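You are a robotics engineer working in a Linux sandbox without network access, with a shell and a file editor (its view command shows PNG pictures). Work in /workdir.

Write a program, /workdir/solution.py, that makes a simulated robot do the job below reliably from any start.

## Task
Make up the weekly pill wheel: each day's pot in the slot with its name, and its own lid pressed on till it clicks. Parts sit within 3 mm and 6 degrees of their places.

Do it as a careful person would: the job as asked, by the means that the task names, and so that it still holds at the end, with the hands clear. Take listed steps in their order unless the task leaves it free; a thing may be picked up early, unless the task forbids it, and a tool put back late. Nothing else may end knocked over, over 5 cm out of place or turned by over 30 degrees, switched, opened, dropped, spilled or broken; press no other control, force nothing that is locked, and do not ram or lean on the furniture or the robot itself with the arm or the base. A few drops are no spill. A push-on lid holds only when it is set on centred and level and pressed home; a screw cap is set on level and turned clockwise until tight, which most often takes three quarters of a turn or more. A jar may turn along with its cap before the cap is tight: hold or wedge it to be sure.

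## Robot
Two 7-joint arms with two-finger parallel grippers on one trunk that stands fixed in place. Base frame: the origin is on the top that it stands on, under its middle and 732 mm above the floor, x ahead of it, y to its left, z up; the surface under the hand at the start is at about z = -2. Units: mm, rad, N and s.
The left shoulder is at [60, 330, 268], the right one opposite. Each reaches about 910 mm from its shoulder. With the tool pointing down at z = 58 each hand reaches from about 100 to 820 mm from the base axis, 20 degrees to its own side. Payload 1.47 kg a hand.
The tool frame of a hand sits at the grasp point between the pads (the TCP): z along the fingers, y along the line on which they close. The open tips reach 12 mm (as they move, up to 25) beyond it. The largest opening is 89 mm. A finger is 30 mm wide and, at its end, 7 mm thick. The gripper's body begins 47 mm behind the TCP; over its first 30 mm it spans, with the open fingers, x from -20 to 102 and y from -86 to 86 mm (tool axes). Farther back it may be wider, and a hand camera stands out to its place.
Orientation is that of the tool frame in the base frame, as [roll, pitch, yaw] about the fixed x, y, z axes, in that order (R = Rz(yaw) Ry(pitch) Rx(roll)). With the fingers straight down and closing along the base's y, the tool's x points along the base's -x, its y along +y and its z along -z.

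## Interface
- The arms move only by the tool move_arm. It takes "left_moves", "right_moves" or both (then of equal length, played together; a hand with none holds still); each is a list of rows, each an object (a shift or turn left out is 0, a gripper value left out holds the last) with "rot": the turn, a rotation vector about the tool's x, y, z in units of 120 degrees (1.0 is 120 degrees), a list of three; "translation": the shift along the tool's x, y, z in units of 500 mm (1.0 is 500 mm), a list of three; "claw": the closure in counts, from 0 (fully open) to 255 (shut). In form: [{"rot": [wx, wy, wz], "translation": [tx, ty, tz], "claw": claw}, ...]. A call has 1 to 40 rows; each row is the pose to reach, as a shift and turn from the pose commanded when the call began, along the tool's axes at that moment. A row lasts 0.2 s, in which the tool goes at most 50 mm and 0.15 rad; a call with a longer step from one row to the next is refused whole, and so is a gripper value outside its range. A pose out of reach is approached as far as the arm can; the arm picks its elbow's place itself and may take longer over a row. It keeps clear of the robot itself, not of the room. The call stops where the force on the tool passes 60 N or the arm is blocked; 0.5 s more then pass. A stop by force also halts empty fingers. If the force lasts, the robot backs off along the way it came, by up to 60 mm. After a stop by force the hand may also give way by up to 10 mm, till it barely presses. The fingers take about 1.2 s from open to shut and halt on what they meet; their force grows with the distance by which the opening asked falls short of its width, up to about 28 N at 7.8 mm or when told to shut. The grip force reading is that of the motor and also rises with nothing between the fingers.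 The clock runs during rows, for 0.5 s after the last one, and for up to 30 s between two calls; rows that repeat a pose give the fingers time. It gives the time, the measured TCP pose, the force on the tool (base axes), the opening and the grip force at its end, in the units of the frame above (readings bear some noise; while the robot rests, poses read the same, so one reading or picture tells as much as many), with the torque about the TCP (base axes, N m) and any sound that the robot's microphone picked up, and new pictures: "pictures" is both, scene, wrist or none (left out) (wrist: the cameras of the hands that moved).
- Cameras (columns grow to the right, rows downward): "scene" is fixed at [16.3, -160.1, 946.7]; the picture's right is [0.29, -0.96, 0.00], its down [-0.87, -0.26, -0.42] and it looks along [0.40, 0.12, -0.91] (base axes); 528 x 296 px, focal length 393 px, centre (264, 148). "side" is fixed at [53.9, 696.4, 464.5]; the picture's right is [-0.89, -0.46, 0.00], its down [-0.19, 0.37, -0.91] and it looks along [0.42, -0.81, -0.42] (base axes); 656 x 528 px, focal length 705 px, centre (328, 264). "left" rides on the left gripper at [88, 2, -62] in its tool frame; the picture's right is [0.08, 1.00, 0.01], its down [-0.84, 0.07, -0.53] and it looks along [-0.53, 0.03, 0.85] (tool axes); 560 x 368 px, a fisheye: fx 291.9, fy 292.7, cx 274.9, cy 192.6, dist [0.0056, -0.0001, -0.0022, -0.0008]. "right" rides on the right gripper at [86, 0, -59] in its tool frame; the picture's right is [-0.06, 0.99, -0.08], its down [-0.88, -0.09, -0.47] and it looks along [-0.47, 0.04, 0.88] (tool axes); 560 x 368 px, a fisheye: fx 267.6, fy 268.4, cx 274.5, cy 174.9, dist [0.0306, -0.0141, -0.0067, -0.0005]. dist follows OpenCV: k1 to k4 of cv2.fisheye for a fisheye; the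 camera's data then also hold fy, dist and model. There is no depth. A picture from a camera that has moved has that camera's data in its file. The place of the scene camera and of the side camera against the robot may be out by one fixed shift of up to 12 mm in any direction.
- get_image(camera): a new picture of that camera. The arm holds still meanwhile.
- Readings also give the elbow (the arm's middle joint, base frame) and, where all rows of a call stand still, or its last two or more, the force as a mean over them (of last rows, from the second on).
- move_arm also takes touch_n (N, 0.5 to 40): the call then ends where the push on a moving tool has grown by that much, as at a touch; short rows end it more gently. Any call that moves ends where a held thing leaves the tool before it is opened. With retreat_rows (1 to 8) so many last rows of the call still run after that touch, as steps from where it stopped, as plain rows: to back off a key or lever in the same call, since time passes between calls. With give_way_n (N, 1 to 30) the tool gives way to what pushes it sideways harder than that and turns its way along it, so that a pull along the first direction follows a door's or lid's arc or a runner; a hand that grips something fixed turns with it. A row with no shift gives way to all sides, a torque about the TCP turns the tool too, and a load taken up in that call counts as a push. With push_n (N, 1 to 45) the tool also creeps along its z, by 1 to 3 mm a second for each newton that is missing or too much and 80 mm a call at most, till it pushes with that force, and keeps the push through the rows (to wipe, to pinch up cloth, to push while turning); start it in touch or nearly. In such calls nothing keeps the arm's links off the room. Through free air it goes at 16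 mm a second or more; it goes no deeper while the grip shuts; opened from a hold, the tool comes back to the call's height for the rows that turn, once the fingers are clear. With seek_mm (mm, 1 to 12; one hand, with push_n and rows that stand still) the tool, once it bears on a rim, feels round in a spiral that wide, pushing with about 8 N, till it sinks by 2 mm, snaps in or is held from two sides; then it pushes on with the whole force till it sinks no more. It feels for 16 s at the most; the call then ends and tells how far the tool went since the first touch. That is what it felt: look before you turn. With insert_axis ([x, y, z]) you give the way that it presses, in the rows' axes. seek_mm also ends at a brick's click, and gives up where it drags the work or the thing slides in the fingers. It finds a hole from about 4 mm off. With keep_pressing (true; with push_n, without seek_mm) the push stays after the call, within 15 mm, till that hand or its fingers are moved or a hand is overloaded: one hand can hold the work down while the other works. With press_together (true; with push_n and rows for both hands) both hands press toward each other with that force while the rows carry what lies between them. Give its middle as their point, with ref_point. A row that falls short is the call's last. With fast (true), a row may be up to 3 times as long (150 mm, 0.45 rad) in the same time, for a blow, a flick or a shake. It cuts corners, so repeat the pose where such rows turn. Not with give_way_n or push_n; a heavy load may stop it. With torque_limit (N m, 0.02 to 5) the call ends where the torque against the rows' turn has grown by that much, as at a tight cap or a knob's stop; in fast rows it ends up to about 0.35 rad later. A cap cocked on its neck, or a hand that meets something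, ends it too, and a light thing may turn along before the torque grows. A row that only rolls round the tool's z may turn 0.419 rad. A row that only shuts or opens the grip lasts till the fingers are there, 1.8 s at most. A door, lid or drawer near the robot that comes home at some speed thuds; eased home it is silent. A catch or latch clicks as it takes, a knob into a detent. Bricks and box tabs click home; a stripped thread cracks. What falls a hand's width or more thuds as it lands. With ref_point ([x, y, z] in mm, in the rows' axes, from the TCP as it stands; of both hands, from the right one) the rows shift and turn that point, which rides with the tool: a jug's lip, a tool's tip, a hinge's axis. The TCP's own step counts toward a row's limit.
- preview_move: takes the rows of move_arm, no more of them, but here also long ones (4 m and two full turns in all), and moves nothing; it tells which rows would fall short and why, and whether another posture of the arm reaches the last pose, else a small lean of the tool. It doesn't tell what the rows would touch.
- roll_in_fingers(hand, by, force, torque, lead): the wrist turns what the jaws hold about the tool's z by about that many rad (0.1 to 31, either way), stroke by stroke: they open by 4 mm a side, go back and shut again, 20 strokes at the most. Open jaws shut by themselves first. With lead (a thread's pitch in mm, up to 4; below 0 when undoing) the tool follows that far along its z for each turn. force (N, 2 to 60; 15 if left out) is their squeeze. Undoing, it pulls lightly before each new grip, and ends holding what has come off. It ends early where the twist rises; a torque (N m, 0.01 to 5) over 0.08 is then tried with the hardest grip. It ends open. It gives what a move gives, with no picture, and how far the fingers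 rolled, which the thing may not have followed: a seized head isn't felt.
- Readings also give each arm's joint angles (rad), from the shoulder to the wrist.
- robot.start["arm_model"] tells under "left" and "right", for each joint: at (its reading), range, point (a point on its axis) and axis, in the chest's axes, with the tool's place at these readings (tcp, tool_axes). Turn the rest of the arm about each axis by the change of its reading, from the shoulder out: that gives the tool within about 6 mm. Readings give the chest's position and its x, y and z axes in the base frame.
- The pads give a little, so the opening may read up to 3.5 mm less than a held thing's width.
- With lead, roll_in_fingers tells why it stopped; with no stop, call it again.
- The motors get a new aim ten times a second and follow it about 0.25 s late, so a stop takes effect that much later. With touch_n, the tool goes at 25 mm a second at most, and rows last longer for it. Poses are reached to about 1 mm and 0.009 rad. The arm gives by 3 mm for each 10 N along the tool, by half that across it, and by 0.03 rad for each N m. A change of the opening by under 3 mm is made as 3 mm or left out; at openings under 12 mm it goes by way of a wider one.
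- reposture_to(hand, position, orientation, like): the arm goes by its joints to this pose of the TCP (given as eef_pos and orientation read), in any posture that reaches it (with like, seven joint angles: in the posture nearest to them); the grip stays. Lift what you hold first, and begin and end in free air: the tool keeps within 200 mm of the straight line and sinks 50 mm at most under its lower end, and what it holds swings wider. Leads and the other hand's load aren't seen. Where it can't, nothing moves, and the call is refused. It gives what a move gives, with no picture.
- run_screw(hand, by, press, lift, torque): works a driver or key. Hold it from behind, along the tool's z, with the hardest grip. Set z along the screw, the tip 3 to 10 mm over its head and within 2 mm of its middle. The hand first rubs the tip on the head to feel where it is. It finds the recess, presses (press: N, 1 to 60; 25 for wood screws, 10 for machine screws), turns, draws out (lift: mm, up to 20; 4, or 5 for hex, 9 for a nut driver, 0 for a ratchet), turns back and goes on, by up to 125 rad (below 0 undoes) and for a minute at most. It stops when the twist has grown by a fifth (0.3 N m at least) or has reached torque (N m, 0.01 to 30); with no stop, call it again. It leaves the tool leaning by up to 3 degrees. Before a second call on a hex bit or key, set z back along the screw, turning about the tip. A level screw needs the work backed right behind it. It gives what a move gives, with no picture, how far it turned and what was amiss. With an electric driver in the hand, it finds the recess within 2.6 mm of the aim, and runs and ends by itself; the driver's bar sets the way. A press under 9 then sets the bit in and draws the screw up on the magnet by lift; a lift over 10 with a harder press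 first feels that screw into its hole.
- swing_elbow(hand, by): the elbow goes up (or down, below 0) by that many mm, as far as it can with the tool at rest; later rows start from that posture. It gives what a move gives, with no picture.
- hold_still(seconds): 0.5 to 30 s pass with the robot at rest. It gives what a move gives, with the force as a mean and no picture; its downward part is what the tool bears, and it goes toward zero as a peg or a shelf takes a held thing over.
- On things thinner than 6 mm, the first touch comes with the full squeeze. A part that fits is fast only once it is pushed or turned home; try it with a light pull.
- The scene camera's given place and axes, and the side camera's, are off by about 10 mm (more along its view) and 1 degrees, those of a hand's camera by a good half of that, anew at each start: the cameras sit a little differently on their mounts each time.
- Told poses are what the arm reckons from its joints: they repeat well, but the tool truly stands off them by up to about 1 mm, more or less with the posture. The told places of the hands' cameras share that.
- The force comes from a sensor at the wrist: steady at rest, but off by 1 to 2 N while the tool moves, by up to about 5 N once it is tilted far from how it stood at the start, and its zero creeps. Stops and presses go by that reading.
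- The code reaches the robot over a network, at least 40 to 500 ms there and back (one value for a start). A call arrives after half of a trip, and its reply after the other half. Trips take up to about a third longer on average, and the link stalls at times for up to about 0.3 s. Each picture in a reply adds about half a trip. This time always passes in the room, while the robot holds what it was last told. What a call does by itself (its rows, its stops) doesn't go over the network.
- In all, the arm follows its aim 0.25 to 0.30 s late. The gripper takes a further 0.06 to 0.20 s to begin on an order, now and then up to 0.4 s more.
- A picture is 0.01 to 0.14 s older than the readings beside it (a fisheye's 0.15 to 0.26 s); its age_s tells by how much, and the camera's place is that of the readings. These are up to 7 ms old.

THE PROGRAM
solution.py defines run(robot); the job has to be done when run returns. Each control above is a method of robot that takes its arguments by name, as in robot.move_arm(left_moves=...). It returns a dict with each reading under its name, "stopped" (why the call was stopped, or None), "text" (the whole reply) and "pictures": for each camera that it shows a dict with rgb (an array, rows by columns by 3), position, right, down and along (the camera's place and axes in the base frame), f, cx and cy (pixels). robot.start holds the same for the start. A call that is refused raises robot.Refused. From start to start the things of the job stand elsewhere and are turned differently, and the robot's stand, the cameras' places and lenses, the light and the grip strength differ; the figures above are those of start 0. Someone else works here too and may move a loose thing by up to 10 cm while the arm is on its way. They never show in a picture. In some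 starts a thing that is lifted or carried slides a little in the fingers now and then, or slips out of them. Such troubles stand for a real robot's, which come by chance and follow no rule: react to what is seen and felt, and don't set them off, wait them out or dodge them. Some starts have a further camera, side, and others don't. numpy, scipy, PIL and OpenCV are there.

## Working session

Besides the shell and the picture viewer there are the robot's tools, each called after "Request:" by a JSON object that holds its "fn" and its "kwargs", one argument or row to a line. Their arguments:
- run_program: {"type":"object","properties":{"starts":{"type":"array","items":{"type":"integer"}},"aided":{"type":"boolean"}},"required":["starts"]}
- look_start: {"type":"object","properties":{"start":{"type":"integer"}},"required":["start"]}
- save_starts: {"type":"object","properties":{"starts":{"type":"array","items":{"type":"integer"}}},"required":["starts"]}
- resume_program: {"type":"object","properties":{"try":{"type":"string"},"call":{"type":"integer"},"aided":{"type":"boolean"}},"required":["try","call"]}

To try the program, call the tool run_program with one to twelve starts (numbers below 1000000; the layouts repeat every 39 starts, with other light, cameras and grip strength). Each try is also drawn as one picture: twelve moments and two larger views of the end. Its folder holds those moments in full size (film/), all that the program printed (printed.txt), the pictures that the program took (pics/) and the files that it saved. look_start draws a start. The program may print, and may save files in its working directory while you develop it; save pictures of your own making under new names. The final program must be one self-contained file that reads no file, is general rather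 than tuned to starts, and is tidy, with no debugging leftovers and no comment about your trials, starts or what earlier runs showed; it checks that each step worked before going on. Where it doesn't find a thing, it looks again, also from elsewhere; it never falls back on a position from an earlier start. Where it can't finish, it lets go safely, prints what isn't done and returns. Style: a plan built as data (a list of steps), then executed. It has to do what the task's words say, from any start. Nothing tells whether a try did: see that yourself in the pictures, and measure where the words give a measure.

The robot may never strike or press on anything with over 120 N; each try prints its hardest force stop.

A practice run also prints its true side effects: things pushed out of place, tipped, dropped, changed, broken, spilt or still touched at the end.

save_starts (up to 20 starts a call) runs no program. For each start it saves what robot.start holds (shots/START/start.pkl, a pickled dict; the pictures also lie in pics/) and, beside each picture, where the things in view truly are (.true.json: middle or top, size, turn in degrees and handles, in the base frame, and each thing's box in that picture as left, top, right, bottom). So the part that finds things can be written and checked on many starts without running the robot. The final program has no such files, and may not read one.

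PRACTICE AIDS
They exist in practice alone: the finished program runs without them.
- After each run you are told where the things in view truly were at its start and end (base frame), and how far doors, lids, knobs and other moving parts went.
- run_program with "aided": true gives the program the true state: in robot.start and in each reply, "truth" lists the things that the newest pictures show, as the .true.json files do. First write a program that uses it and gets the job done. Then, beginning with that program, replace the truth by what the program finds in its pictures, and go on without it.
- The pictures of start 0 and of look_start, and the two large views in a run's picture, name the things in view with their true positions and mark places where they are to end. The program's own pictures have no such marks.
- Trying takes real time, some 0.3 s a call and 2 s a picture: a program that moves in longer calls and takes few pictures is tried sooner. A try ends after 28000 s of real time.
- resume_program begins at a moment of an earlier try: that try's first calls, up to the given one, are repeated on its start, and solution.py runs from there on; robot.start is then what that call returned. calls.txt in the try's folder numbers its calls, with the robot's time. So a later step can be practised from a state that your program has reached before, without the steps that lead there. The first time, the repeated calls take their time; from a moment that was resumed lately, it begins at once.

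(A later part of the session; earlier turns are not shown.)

View /workdir/v/a.png

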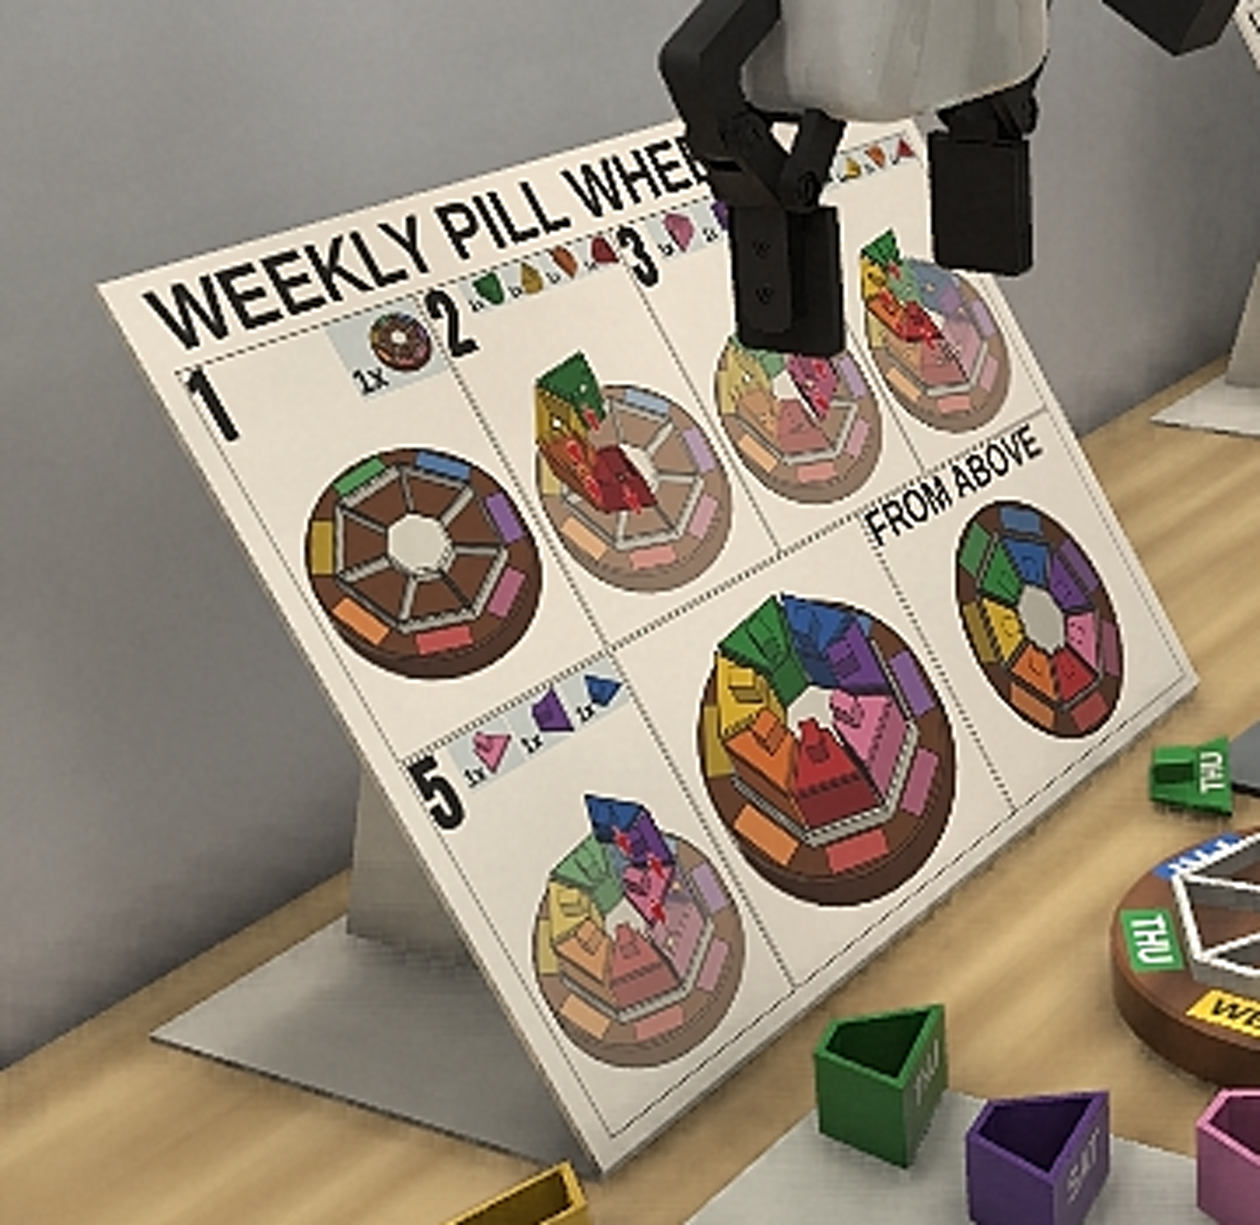

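View /workdir/v/b.png

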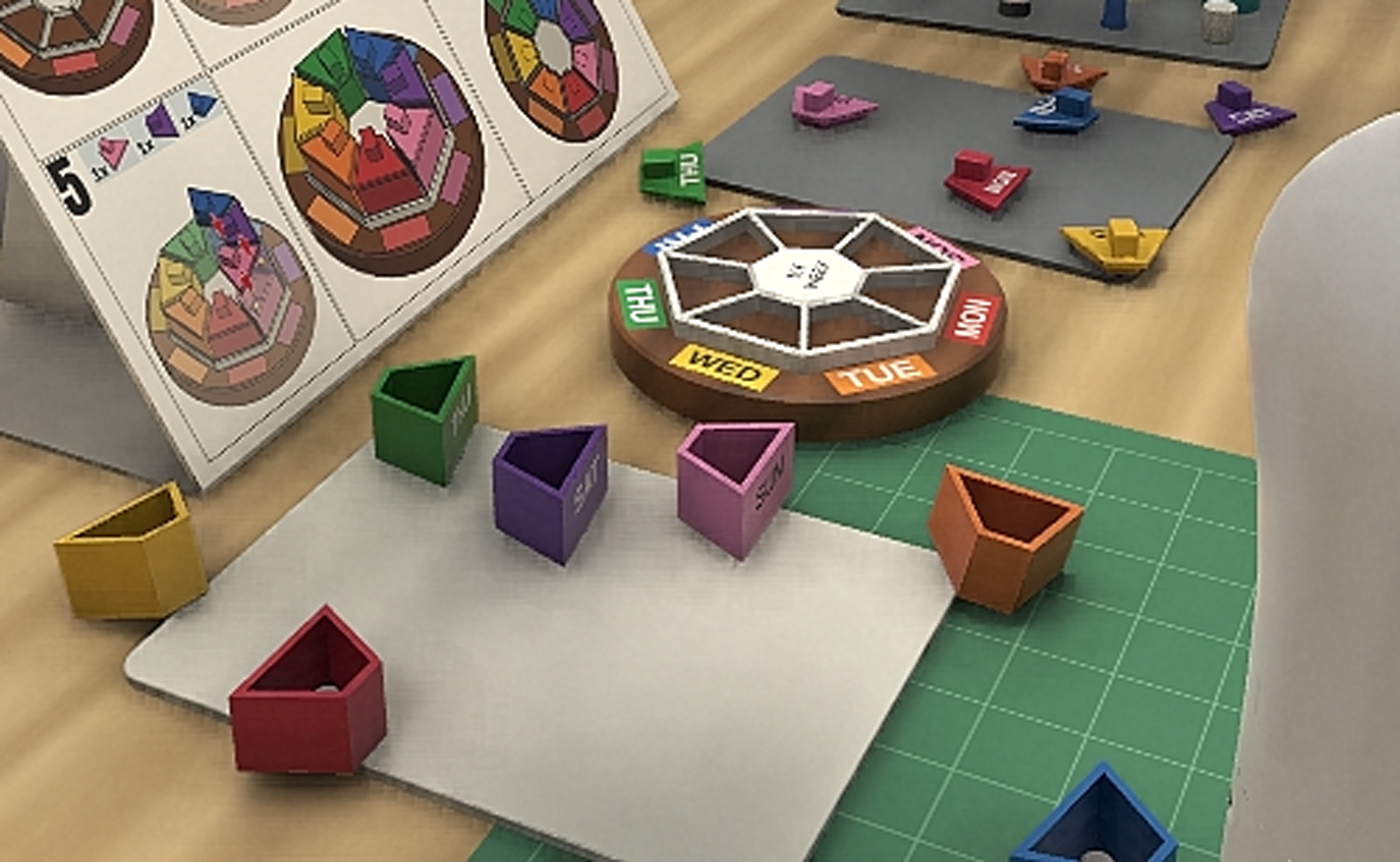

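View /workdir/v/c.png

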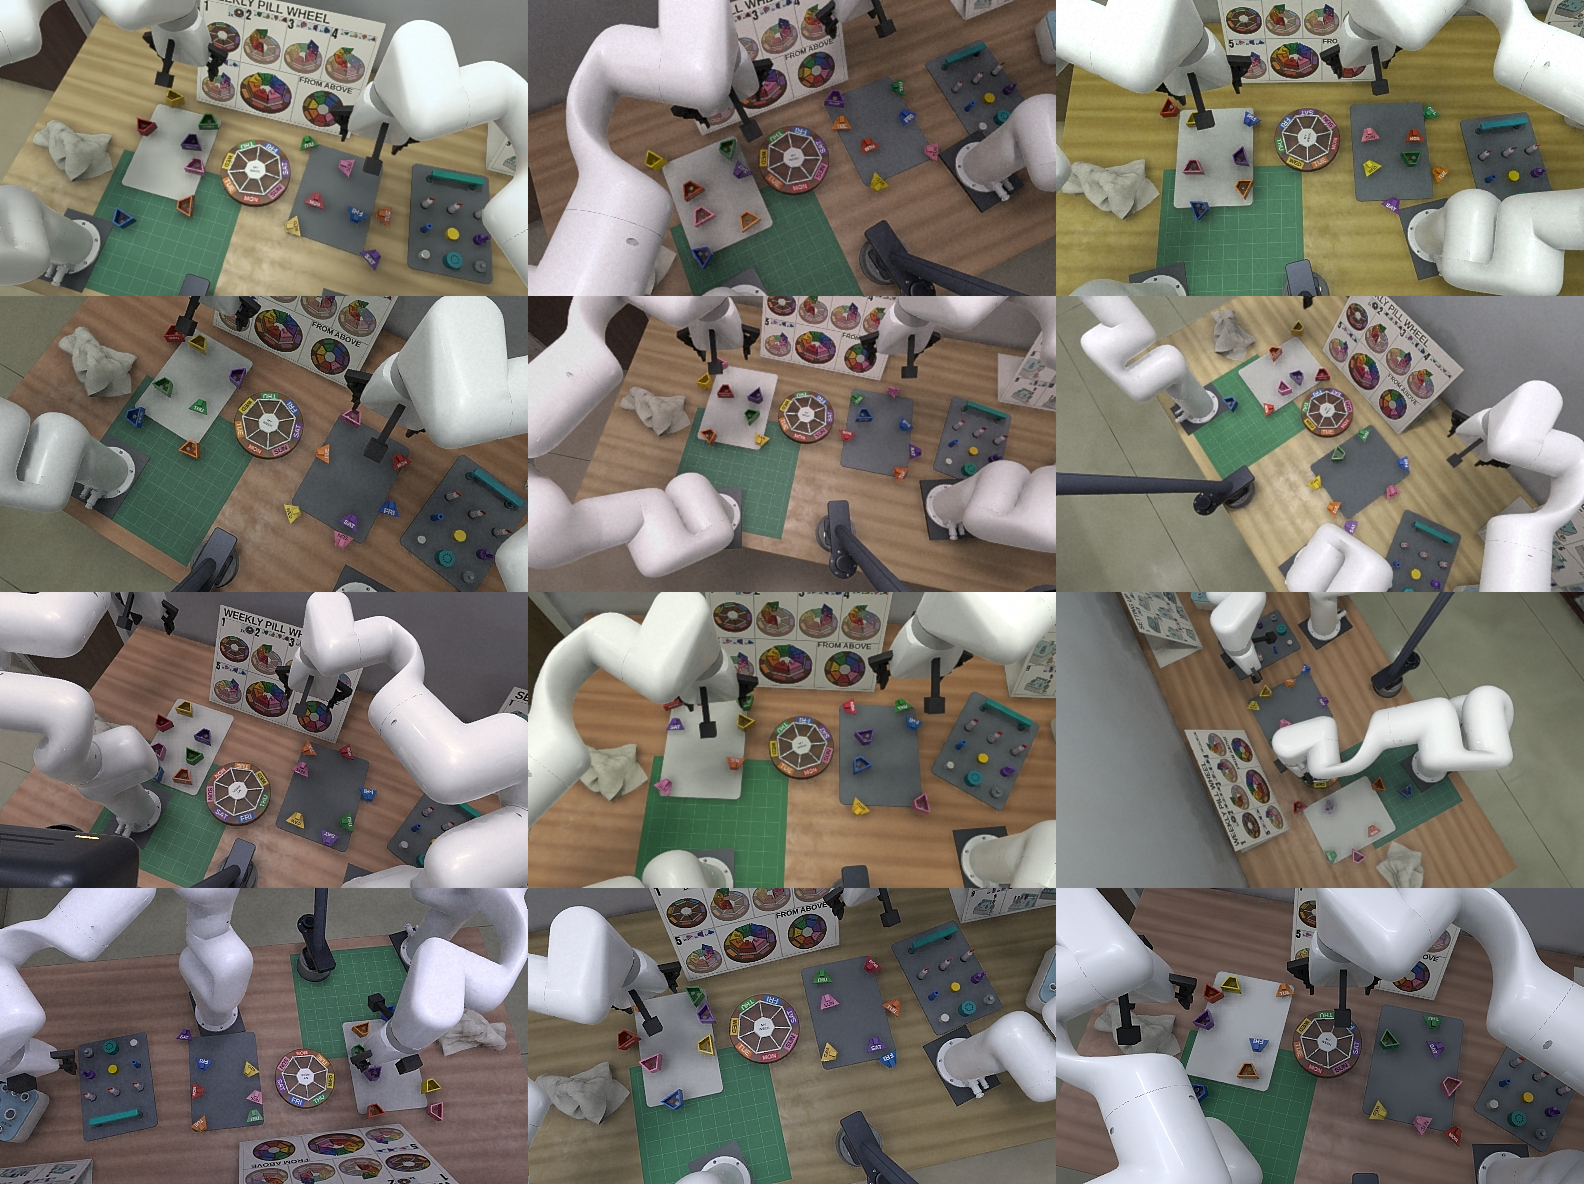

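```bash
cd /workdir; cat > stats.py <<'E'
import json,pickle,glob,numpy as np
def truth(s):
    T={}
    for f in glob.glob(f'shots/{s}/pics/*.true.json'):
        for t in json.load(open(f))['things']: T[t['name']]=t
    return T
if __name__=='__main__':
  for s in range(39):
    d=pickle.load(open(f'shots/{s}/start.pkl','rb')); T=truth(s)
    w=T.get('pill wheel base')
    print(s,len(T),list(d['pictures']),'wheel',w and (w['centre'],w['size'],w['yaw'],w['foot_top_z']), 'L',d['left_eef_pos'],'R',d['right_eef_pos'], d['arm_model']['left']['point'][0], d['arm_model']['right']['point'][0], d['chest position'])
    print('    ', {tuple(t['size']) for n,t in T.items()}, [n for n in T if not n.endswith(('pot','lid'))])
    print('    ', ' '.join(f"{n[:3]}{n[-3]}({t['centre'][0]:.0f},{t['centre'][1]:.0f},t{t['tilt']})" for n,t in T.items() if n.endswith(('pot','lid'))))
E
python3 stats.py
python3 - <<'E'
import cv2, numpy as np
for k,r in enumerate([range(12,27),range(27,39)]):
    ims=[cv2.imread(f'shots/{s}/pics/000_scene.png') for s in r]
    cv2.imwrite(f'v/c{k}.png',np.vstack([np.hstack(ims[i:i+3]) for i in range(0,len(ims),3)]))
E
```

```text
0 16 ['scene', 'right', 'left', 'side'] wheel ([364.0, -32.0, 15.0], [180.0, 180.0, 34.0], -81.0, [-2.0, 32.0]) L [444.8, 127.7, 291.2] R [385.4, -256.2, 295.0] [60.0, 330.0, 0.0] [60.0, -330.0, 0.0] [0.2, -0.0, 268.1]
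     {(53.0, 34.0, 22.0), (180.0, 180.0, 34.0), (192.0, 251.0, 6.0), (53.0, 34.0, 32.0)} ['pill wheel base', 'grey lid board']
     monp(397,291,t0) tuep(228,106,t12) wedp(503,254,t14) thup(464,132,t0) frip(150,242,t0) satp(394,153,t0) sunp(333,117,t0) monl(336,-198,t0) tuel(348,-367,t0) wedl(254,-158,t0) thul(487,-139,t14) fril(325,-301,t0) satl(240,-360,t0) sunl(448,-250,t0)
1 16 ['scene', 'right', 'left', 'side'] wheel ([310.0, 55.0, 7.0], [175.0, 175.0, 33.0], -109.0, [-10.0, 23.0]) L [359.8, 154.2, 334.9] R [436.7, -153.5, 265.0] [60.0, 330.0, 0.0] [60.0, -330.0, 0.0] [0.1, 0.0, 267.9]
     {(51.0, 33.0, 31.0), (175.0, 175.0, 33.0), (412.0, 189.0, 260.0), (51.0, 33.0, 21.0)} ['pill wheel base', 'pill wheel leaflet']
     monp(368,304,t0) tuep(236,224,t0) wedp(478,352,t12) thup(416,184,t0) frip(217,347,t0) satp(396,-119,t0) sunp(300,310,t0) monl(249,-124,t0) tuel(333,-99,t0) wedl(153,-88,t29) thul(343,-281,t0) fril(264,-253,t0) satl(350,183,t0) sunl(156,-250,t0)
2 16 ['scene', 'right', 'left', 'side'] wheel ([367.0, -89.0, 13.0], [168.0, 168.0, 32.0], -25.0, [-3.0, 29.0]) L [384.0, 78.1, 349.9] R [409.1, -215.8, 269.7] [60.0, 330.0, 0.0] [60.0, -330.0, 0.0] [-0.0, -0.1, 268.0]
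     {(392.0, 180.0, 248.0), (49.0, 32.0, 21.0), (168.0, 168.0, 32.0), (49.0, 32.0, 30.0)} ['pill wheel base', 'pill wheel leaflet']
     monp(530,240,t0) tuep(279,93,t0) wedp(484,177,t0) thup(252,-331,t0) frip(253,202,t12) satp(355,86,t0) sunp(359,202,t0) monl(313,-360,t0) tuel(205,-394,t0) wedl(259,-226,t0) thul(366,-420,t1) fril(453,45,t0) satl(155,-255,t25) sunl(343,-248,t0)
3 16 ['scene', 'right', 'left', 'side'] wheel ([348.0, 48.0, 13.0], [172.0, 172.0, 32.0], -89.0, [-3.0, 29.0]) L [419.2, 196.3, 299.1] R [360.0, -154.9, 348.4] [60.0, 330.0, 0.0] [60.0, -330.0, 0.0] [-0.1, 0.2, 267.9]
     {(50.0, 32.0, 31.0), (50.0, 32.0, 21.0), (172.0, 172.0, 32.0), (402.0, 184.0, 254.0)} ['pill wheel base', 'pill wheel leaflet']
     monp(450,380,t10) tuep(206,183,t15) wedp(455,307,t0) thup(311,325,t0) frip(207,348,t11) satp(418,178,t0) sunp(464,-126,t0) monl(420,-274,t0) tuel(346,-102,t0) wedl(188,-104,t0) thul(309,222,t0) fril(305,-301,t0) satl(234,-232,t0) sunl(183,-233,t0)
4 16 ['scene', 'right', 'left', 'side'] wheel ([357.0, 63.0, 7.0], [176.0, 176.0, 33.0], -108.0, [-9.0, 24.0]) L [383.1, 259.4, 321.3] R [371.3, -124.0, 301.6] [60.0, 330.0, 0.0] [60.0, -330.0, 0.0] [-0.2, -0.0, 267.9]
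     {(176.0, 176.0, 33.0), (52.0, 33.0, 31.0), (203.0, 270.0, 6.0), (52.0, 33.0, 22.0)} ['pill wheel base', 'grey lid board']
     monp(453,316,t0) tuep(302,361,t0) wedp(488,381,t13) thup(363,237,t0) frip(351,-116,t0) satp(428,215,t0) sunp(551,343,t0) monl(287,-58,t0) tuel(165,-204,t0) wedl(284,208,t0) thul(415,-102,t0) fril(314,-242,t0) satl(230,-265,t1) sunl(438,-223,t19)
5 16 ['scene', 'right', 'left', 'side'] wheel ([396.0, 39.0, 16.0], [180.0, 180.0, 34.0], 15.0, [-1.0, 33.0]) L [497.3, 316.4, 253.9] R [549.3, -330.0, 253.9] [60.0, 330.0, 0.0] [60.0, -330.0, 0.0] [-0.1, -0.0, 267.8]
     {(53.0, 34.0, 22.0), (180.0, 180.0, 34.0), (213.0, 262.0, 6.0), (53.0, 34.0, 32.0)} ['pill wheel base', 'white pot board']
     monp(469,161,t0) tuep(385,339,t0) wedp(520,370,t0) thup(330,-108,t0) frip(154,269,t0) satp(396,206,t0) sunp(326,198,t0) monl(245,172,t0) tuel(210,-229,t16) wedl(213,-136,t15) thul(443,-100,t0) fril(481,-257,t0) satl(215,-306,t0) sunl(391,-305,t22)
6 16 ['scene', 'right', 'left', 'side'] wheel ([209.0, 86.0, 17.0], [190.0, 190.0, 36.0], 155.0, [0.0, 35.0]) L [468.9, 421.5, 312.5] R [389.9, -34.2, 315.1] [60.0, 330.0, 0.0] [60.0, -330.0, 0.0] [0.1, -0.0, 268.1]
     {(56.0, 36.0, 23.0), (439.0, 201.0, 277.0), (190.0, 190.0, 36.0), (56.0, 36.0, 34.0)} ['pill wheel base', 'pill wheel leaflet']
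     monp(329,397,t0) tuep(195,253,t0) wedp(409,354,t0) thup(259,257,t0) frip(178,335,t0) satp(339,254,t0) sunp(243,363,t0) monl(451,-169,t0) tuel(416,-57,t0) wedl(199,-98,t0) thul(241,-228,t0) fril(342,-268,t12) satl(179,-195,t0) sunl(350,-61,t0)
7 16 ['scene', 'right', 'left', 'side'] wheel ([376.0, 83.0, 12.0], [167.0, 167.0, 32.0], -76.0, [-4.0, 27.0]) L [387.8, 253.1, 291.3] R [377.5, -102.5, 349.0] [60.0, 330.0, 0.0] [60.0, -330.0, 0.0] [0.1, -0.1, 268.0]
     {(167.0, 167.0, 32.0), (204.0, 271.0, 6.0), (49.0, 32.0, 30.0), (49.0, 32.0, 20.0)} ['pill wheel base', 'white pot board']
     monp(529,414,t0) tuep(532,341,t0) wedp(449,227,t0) thup(507,220,t0) frip(317,-58,t0) satp(387,-83,t0) sunp(206,-191,t0) monl(479,-53,t0) tuel(345,255,t0) wedl(207,-43,t16) thul(475,-193,t0) fril(416,-214,t0) satl(465,406,t0) sunl(303,428,t0)
8 16 ['scene', 'right', 'left', 'side'] wheel ([382.0, 112.0, 9.0], [168.0, 168.0, 32.0], -108.0, [-7.0, 25.0]) L [450.1, 107.4, 238.2] R [412.4, -211.5, 281.2] [60.0, 330.0, 0.0] [60.0, -330.0, 0.0] [-0.0, -0.2, 267.9]
     {(49.0, 32.0, 21.0), (168.0, 168.0, 32.0), (49.0, 32.0, 30.0), (391.0, 179.0, 247.0)} ['pill wheel base', 'pill wheel leaflet']
     monp(520,192,t12) tuep(257,285,t15) wedp(391,-217,t0) thup(463,-43,t0) frip(187,360,t0) satp(433,255,t0) sunp(452,439,t12) monl(358,399,t0) tuel(300,-205,t0) wedl(457,-208,t0) thul(519,389,t0) fril(218,-217,t15) satl(234,-74,t0) sunl(404,-87,t0)
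9 16 ['scene', 'right', 'left', 'side'] wheel ([328.0, -150.0, 11.0], [167.0, 167.0, 31.0], -103.0, [-5.0, 27.0]) L [390.6, -29.6, 292.6] R [208.8, -701.8, 277.8] [60.0, 330.0, 0.0] [60.0, -330.0, 0.0] [-0.0, -0.0, 268.0]
     {(127.0, 18.0, 47.0), (49.0, 31.0, 30.0), (49.0, 31.0, 20.0), (167.0, 167.0, 31.0)} ['pill wheel base', 'carrying handle']
     monp(470,-5,t0) tuep(248,53,t0) wedp(453,166,t11) thup(303,17,t0) frip(223,143,t16) satp(377,33,t0) sunp(519,152,t0) monl(274,-442,t0) tuel(366,-457,t0) wedl(262,-290,t0) thul(383,-314,t0) fril(205,-408,t0) satl(101,-435,t13) sunl(336,-293,t0)
10 16 ['scene', 'right', 'left', 'side'] wheel ([359.0, 82.0, 15.0], [181.0, 181.0, 34.0], -106.0, [-2.0, 32.0]) L [461.7, 268.8, 254.3] R [453.7, -195.1, 267.9] [60.0, 330.0, 0.0] [60.0, -330.0, 0.0] [-0.1, 0.1, 268.0]
     {(193.0, 280.0, 6.0), (53.0, 34.0, 22.0), (181.0, 181.0, 34.0), (53.0, 34.0, 32.0)} ['pill wheel base', 'white pot board']
     monp(488,405,t11) tuep(574,351,t0) wedp(380,235,t0) thup(517,202,t0) frip(288,357,t0) satp(454,203,t0) sunp(396,372,t0) monl(388,-245,t0) tuel(266,-248,t0) wedl(227,-39,t0) thul(420,-115,t0) fril(144,-168,t16) satl(198,-154,t0) sunl(353,-98,t0)
11 16 ['scene', 'right', 'left', 'side'] wheel ([382.0, 79.0, 15.0], [174.0, 174.0, 33.0], -113.0, [-1.0, 32.0]) L [360.5, 374.6, 344.4] R [387.1, 60.8, 350.3] [60.0, 330.0, 0.0] [60.0, -330.0, 0.0] [0.0, -0.1, 267.9]
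     {(174.0, 174.0, 33.0), (51.0, 33.0, 31.0), (51.0, 33.0, 21.0), (215.0, 292.0, 6.0)} ['pill wheel base', 'white pot board']
     monp(510,381,t0) tuep(308,272,t0) wedp(540,329,t0) thup(386,-70,t0) frip(256,389,t0) satp(436,389,t0) sunp(276,-215,t0) monl(162,-223,t17) tuel(529,193,t0) wedl(210,-47,t0) thul(440,-192,t0) fril(376,254,t0) satl(372,-195,t0) sunl(186,-144,t0)
12 16 ['scene', 'right', 'left', 'side'] wheel ([433.0, 259.0, 14.0], [174.0, 174.0, 33.0], -118.0, [-2.0, 31.0]) L [396.7, 502.5, 270.2] R [462.4, 18.6, 295.3] [60.0, 330.0, 0.0] [60.0, -330.0, 0.0] [-0.0, -0.1, 268.0]
     {(174.0, 174.0, 33.0), (51.0, 33.0, 31.0), (190.0, 289.0, 6.0), (51.0, 33.0, 21.0)} ['pill wheel base', 'white pot board']
     monp(441,83,t0) tuep(579,534,t0) wedp(208,-6,t0) thup(488,526,t0) frip(268,600,t0) satp(523,394,t0) sunp(347,-30,t0) monl(394,537,t0) tuel(298,480,t0) wedl(246,102,t0) thul(432,422,t0) fril(424,-90,t15) satl(285,-15,t0) sunl(384,73,t0)
13 16 ['scene', 'right', 'left', 'side'] wheel ([327.0, 47.0, 18.0], [191.0, 191.0, 36.0], -97.0, [0.0, 36.0]) L [366.8, 137.7, 304.6] R [422.3, -189.3, 309.7] [60.0, 330.0, 0.0] [60.0, -330.0, 0.0] [-0.1, 0.0, 268.0]
     {(56.0, 36.0, 23.0), (191.0, 191.0, 36.0), (194.0, 271.0, 6.0), (56.0, 36.0, 34.0)} ['pill wheel base', 'grey lid board']
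     monp(320,331,t0) tuep(487,-130,t0) wedp(412,220,t0) thup(233,351,t0) frip(169,229,t0) satp(340,240,t0) sunp(281,197,t0) monl(265,-106,t0) tuel(406,-213,t0) wedl(487,-234,t0) thul(424,-76,t0) fril(358,-292,t0) satl(275,-235,t0) sunl(381,375,t0)
14 16 ['scene', 'right', 'left', 'side'] wheel ([373.0, -109.0, 9.0], [167.0, 167.0, 32.0], -109.0, [-7.0, 24.0]) L [415.8, 204.0, 321.8] R [461.0, -242.1, 271.3] [60.0, 330.0, 0.0] [60.0, -330.0, 0.0] [-0.1, 0.1, 268.0]
     {(167.0, 167.0, 32.0), (437.0, 200.0, 276.0), (49.0, 32.0, 30.0), (49.0, 32.0, 20.0)} ['pill wheel base', 'pill wheel leaflet']
     monp(417,210,t0) tuep(216,61,t12) wedp(326,91,t0) thup(395,-418,t0) frip(163,138,t0) satp(524,205,t0) sunp(298,-268,t0) monl(481,32,t0) tuel(404,85,t0) wedl(192,-261,t17) thul(452,-338,t18) fril(422,-251,t0) satl(234,-431,t14) sunl(358,-273,t0)
15 16 ['scene', 'right', 'left', 'side'] wheel ([362.0, 46.0, 10.0], [168.0, 168.0, 32.0], -85.0, [-5.0, 26.0]) L [441.9, 136.4, 255.7] R [424.3, -290.1, 298.3] [60.0, 330.0, 0.0] [60.0, -330.0, 0.0] [-0.1, 0.1, 268.0]
     {(389.0, 179.0, 246.0), (168.0, 168.0, 32.0), (49.0, 32.0, 30.0), (49.0, 32.0, 20.0)} ['pill wheel base', 'pill wheel leaflet']
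     monp(475,266,t0) tuep(206,265,t0) wedp(324,-227,t0) thup(287,342,t0) frip(200,376,t13) satp(308,247,t0) sunp(412,407,t11) monl(388,-131,t0) tuel(214,-263,t1) wedl(257,-124,t0) thul(456,-116,t0) fril(323,-122,t0) satl(453,-236,t0) sunl(369,211,t0)
16 16 ['scene', 'right', 'left', 'side'] wheel ([343.0, -3.0, 18.0], [186.0, 186.0, 35.0], 90.0, [0.0, 35.0]) L [458.1, 65.4, 269.6] R [510.8, -371.9, 276.8] [60.0, 330.0, 0.0] [60.0, -330.0, 0.0] [-0.0, 0.1, 268.1]
     {(186.0, 186.0, 35.0), (55.0, 35.0, 23.0), (55.0, 35.0, 33.0), (391.0, 179.0, 247.0)} ['pill wheel base', 'pill wheel leaflet']
     monp(222,-333,t0) tuep(167,205,t15) wedp(404,276,t0) thup(376,345,t12) frip(393,-152,t0) satp(281,-189,t0) sunp(269,293,t0) monl(319,145,t0) tuel(394,-336,t15) wedl(183,-153,t0) thul(410,143,t0) fril(274,-301,t0) satl(150,-290,t0) sunl(193,315,t0)
17 16 ['scene', 'right', 'left', 'side'] wheel ([339.0, 16.0, 8.0], [167.0, 167.0, 31.0], -102.0, [-8.0, 24.0]) L [428.9, 174.5, 257.7] R [417.7, -199.4, 267.7] [60.0, 330.0, 0.0] [60.0, -330.0, 0.0] [0.1, 0.0, 268.1]
     {(49.0, 31.0, 30.0), (49.0, 31.0, 20.0), (201.0, 270.0, 6.0), (167.0, 167.0, 31.0)} ['pill wheel base', 'white pot board']
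     monp(277,-257,t0) tuep(237,219,t0) wedp(495,190,t0) thup(288,348,t0) frip(336,208,t0) satp(293,-128,t0) sunp(372,-134,t0) monl(194,-277,t0) tuel(408,-322,t24) wedl(185,-155,t20) thul(405,171,t0) fril(353,317,t0) satl(421,293,t0) sunl(279,-306,t18)
18 16 ['scene', 'right', 'left', 'side'] wheel ([320.0, 159.0, 16.0], [173.0, 173.0, 33.0], 0.0, [0.0, 32.0]) L [244.8, 685.5, 300.1] R [389.4, -37.4, 317.2] [60.0, 330.0, 0.0] [60.0, -330.0, 0.0] [-0.0, 0.1, 267.9]Traceback (most recent call last):
  File "/workdir/stats.py", line 12, in <module>
    print('    ', {tuple(t['size']) for n,t in T.items()}, [n for n in T if not n.endswith(('pot','lid'))])
                         ~^^^^^^^^
KeyError: 'size'
```

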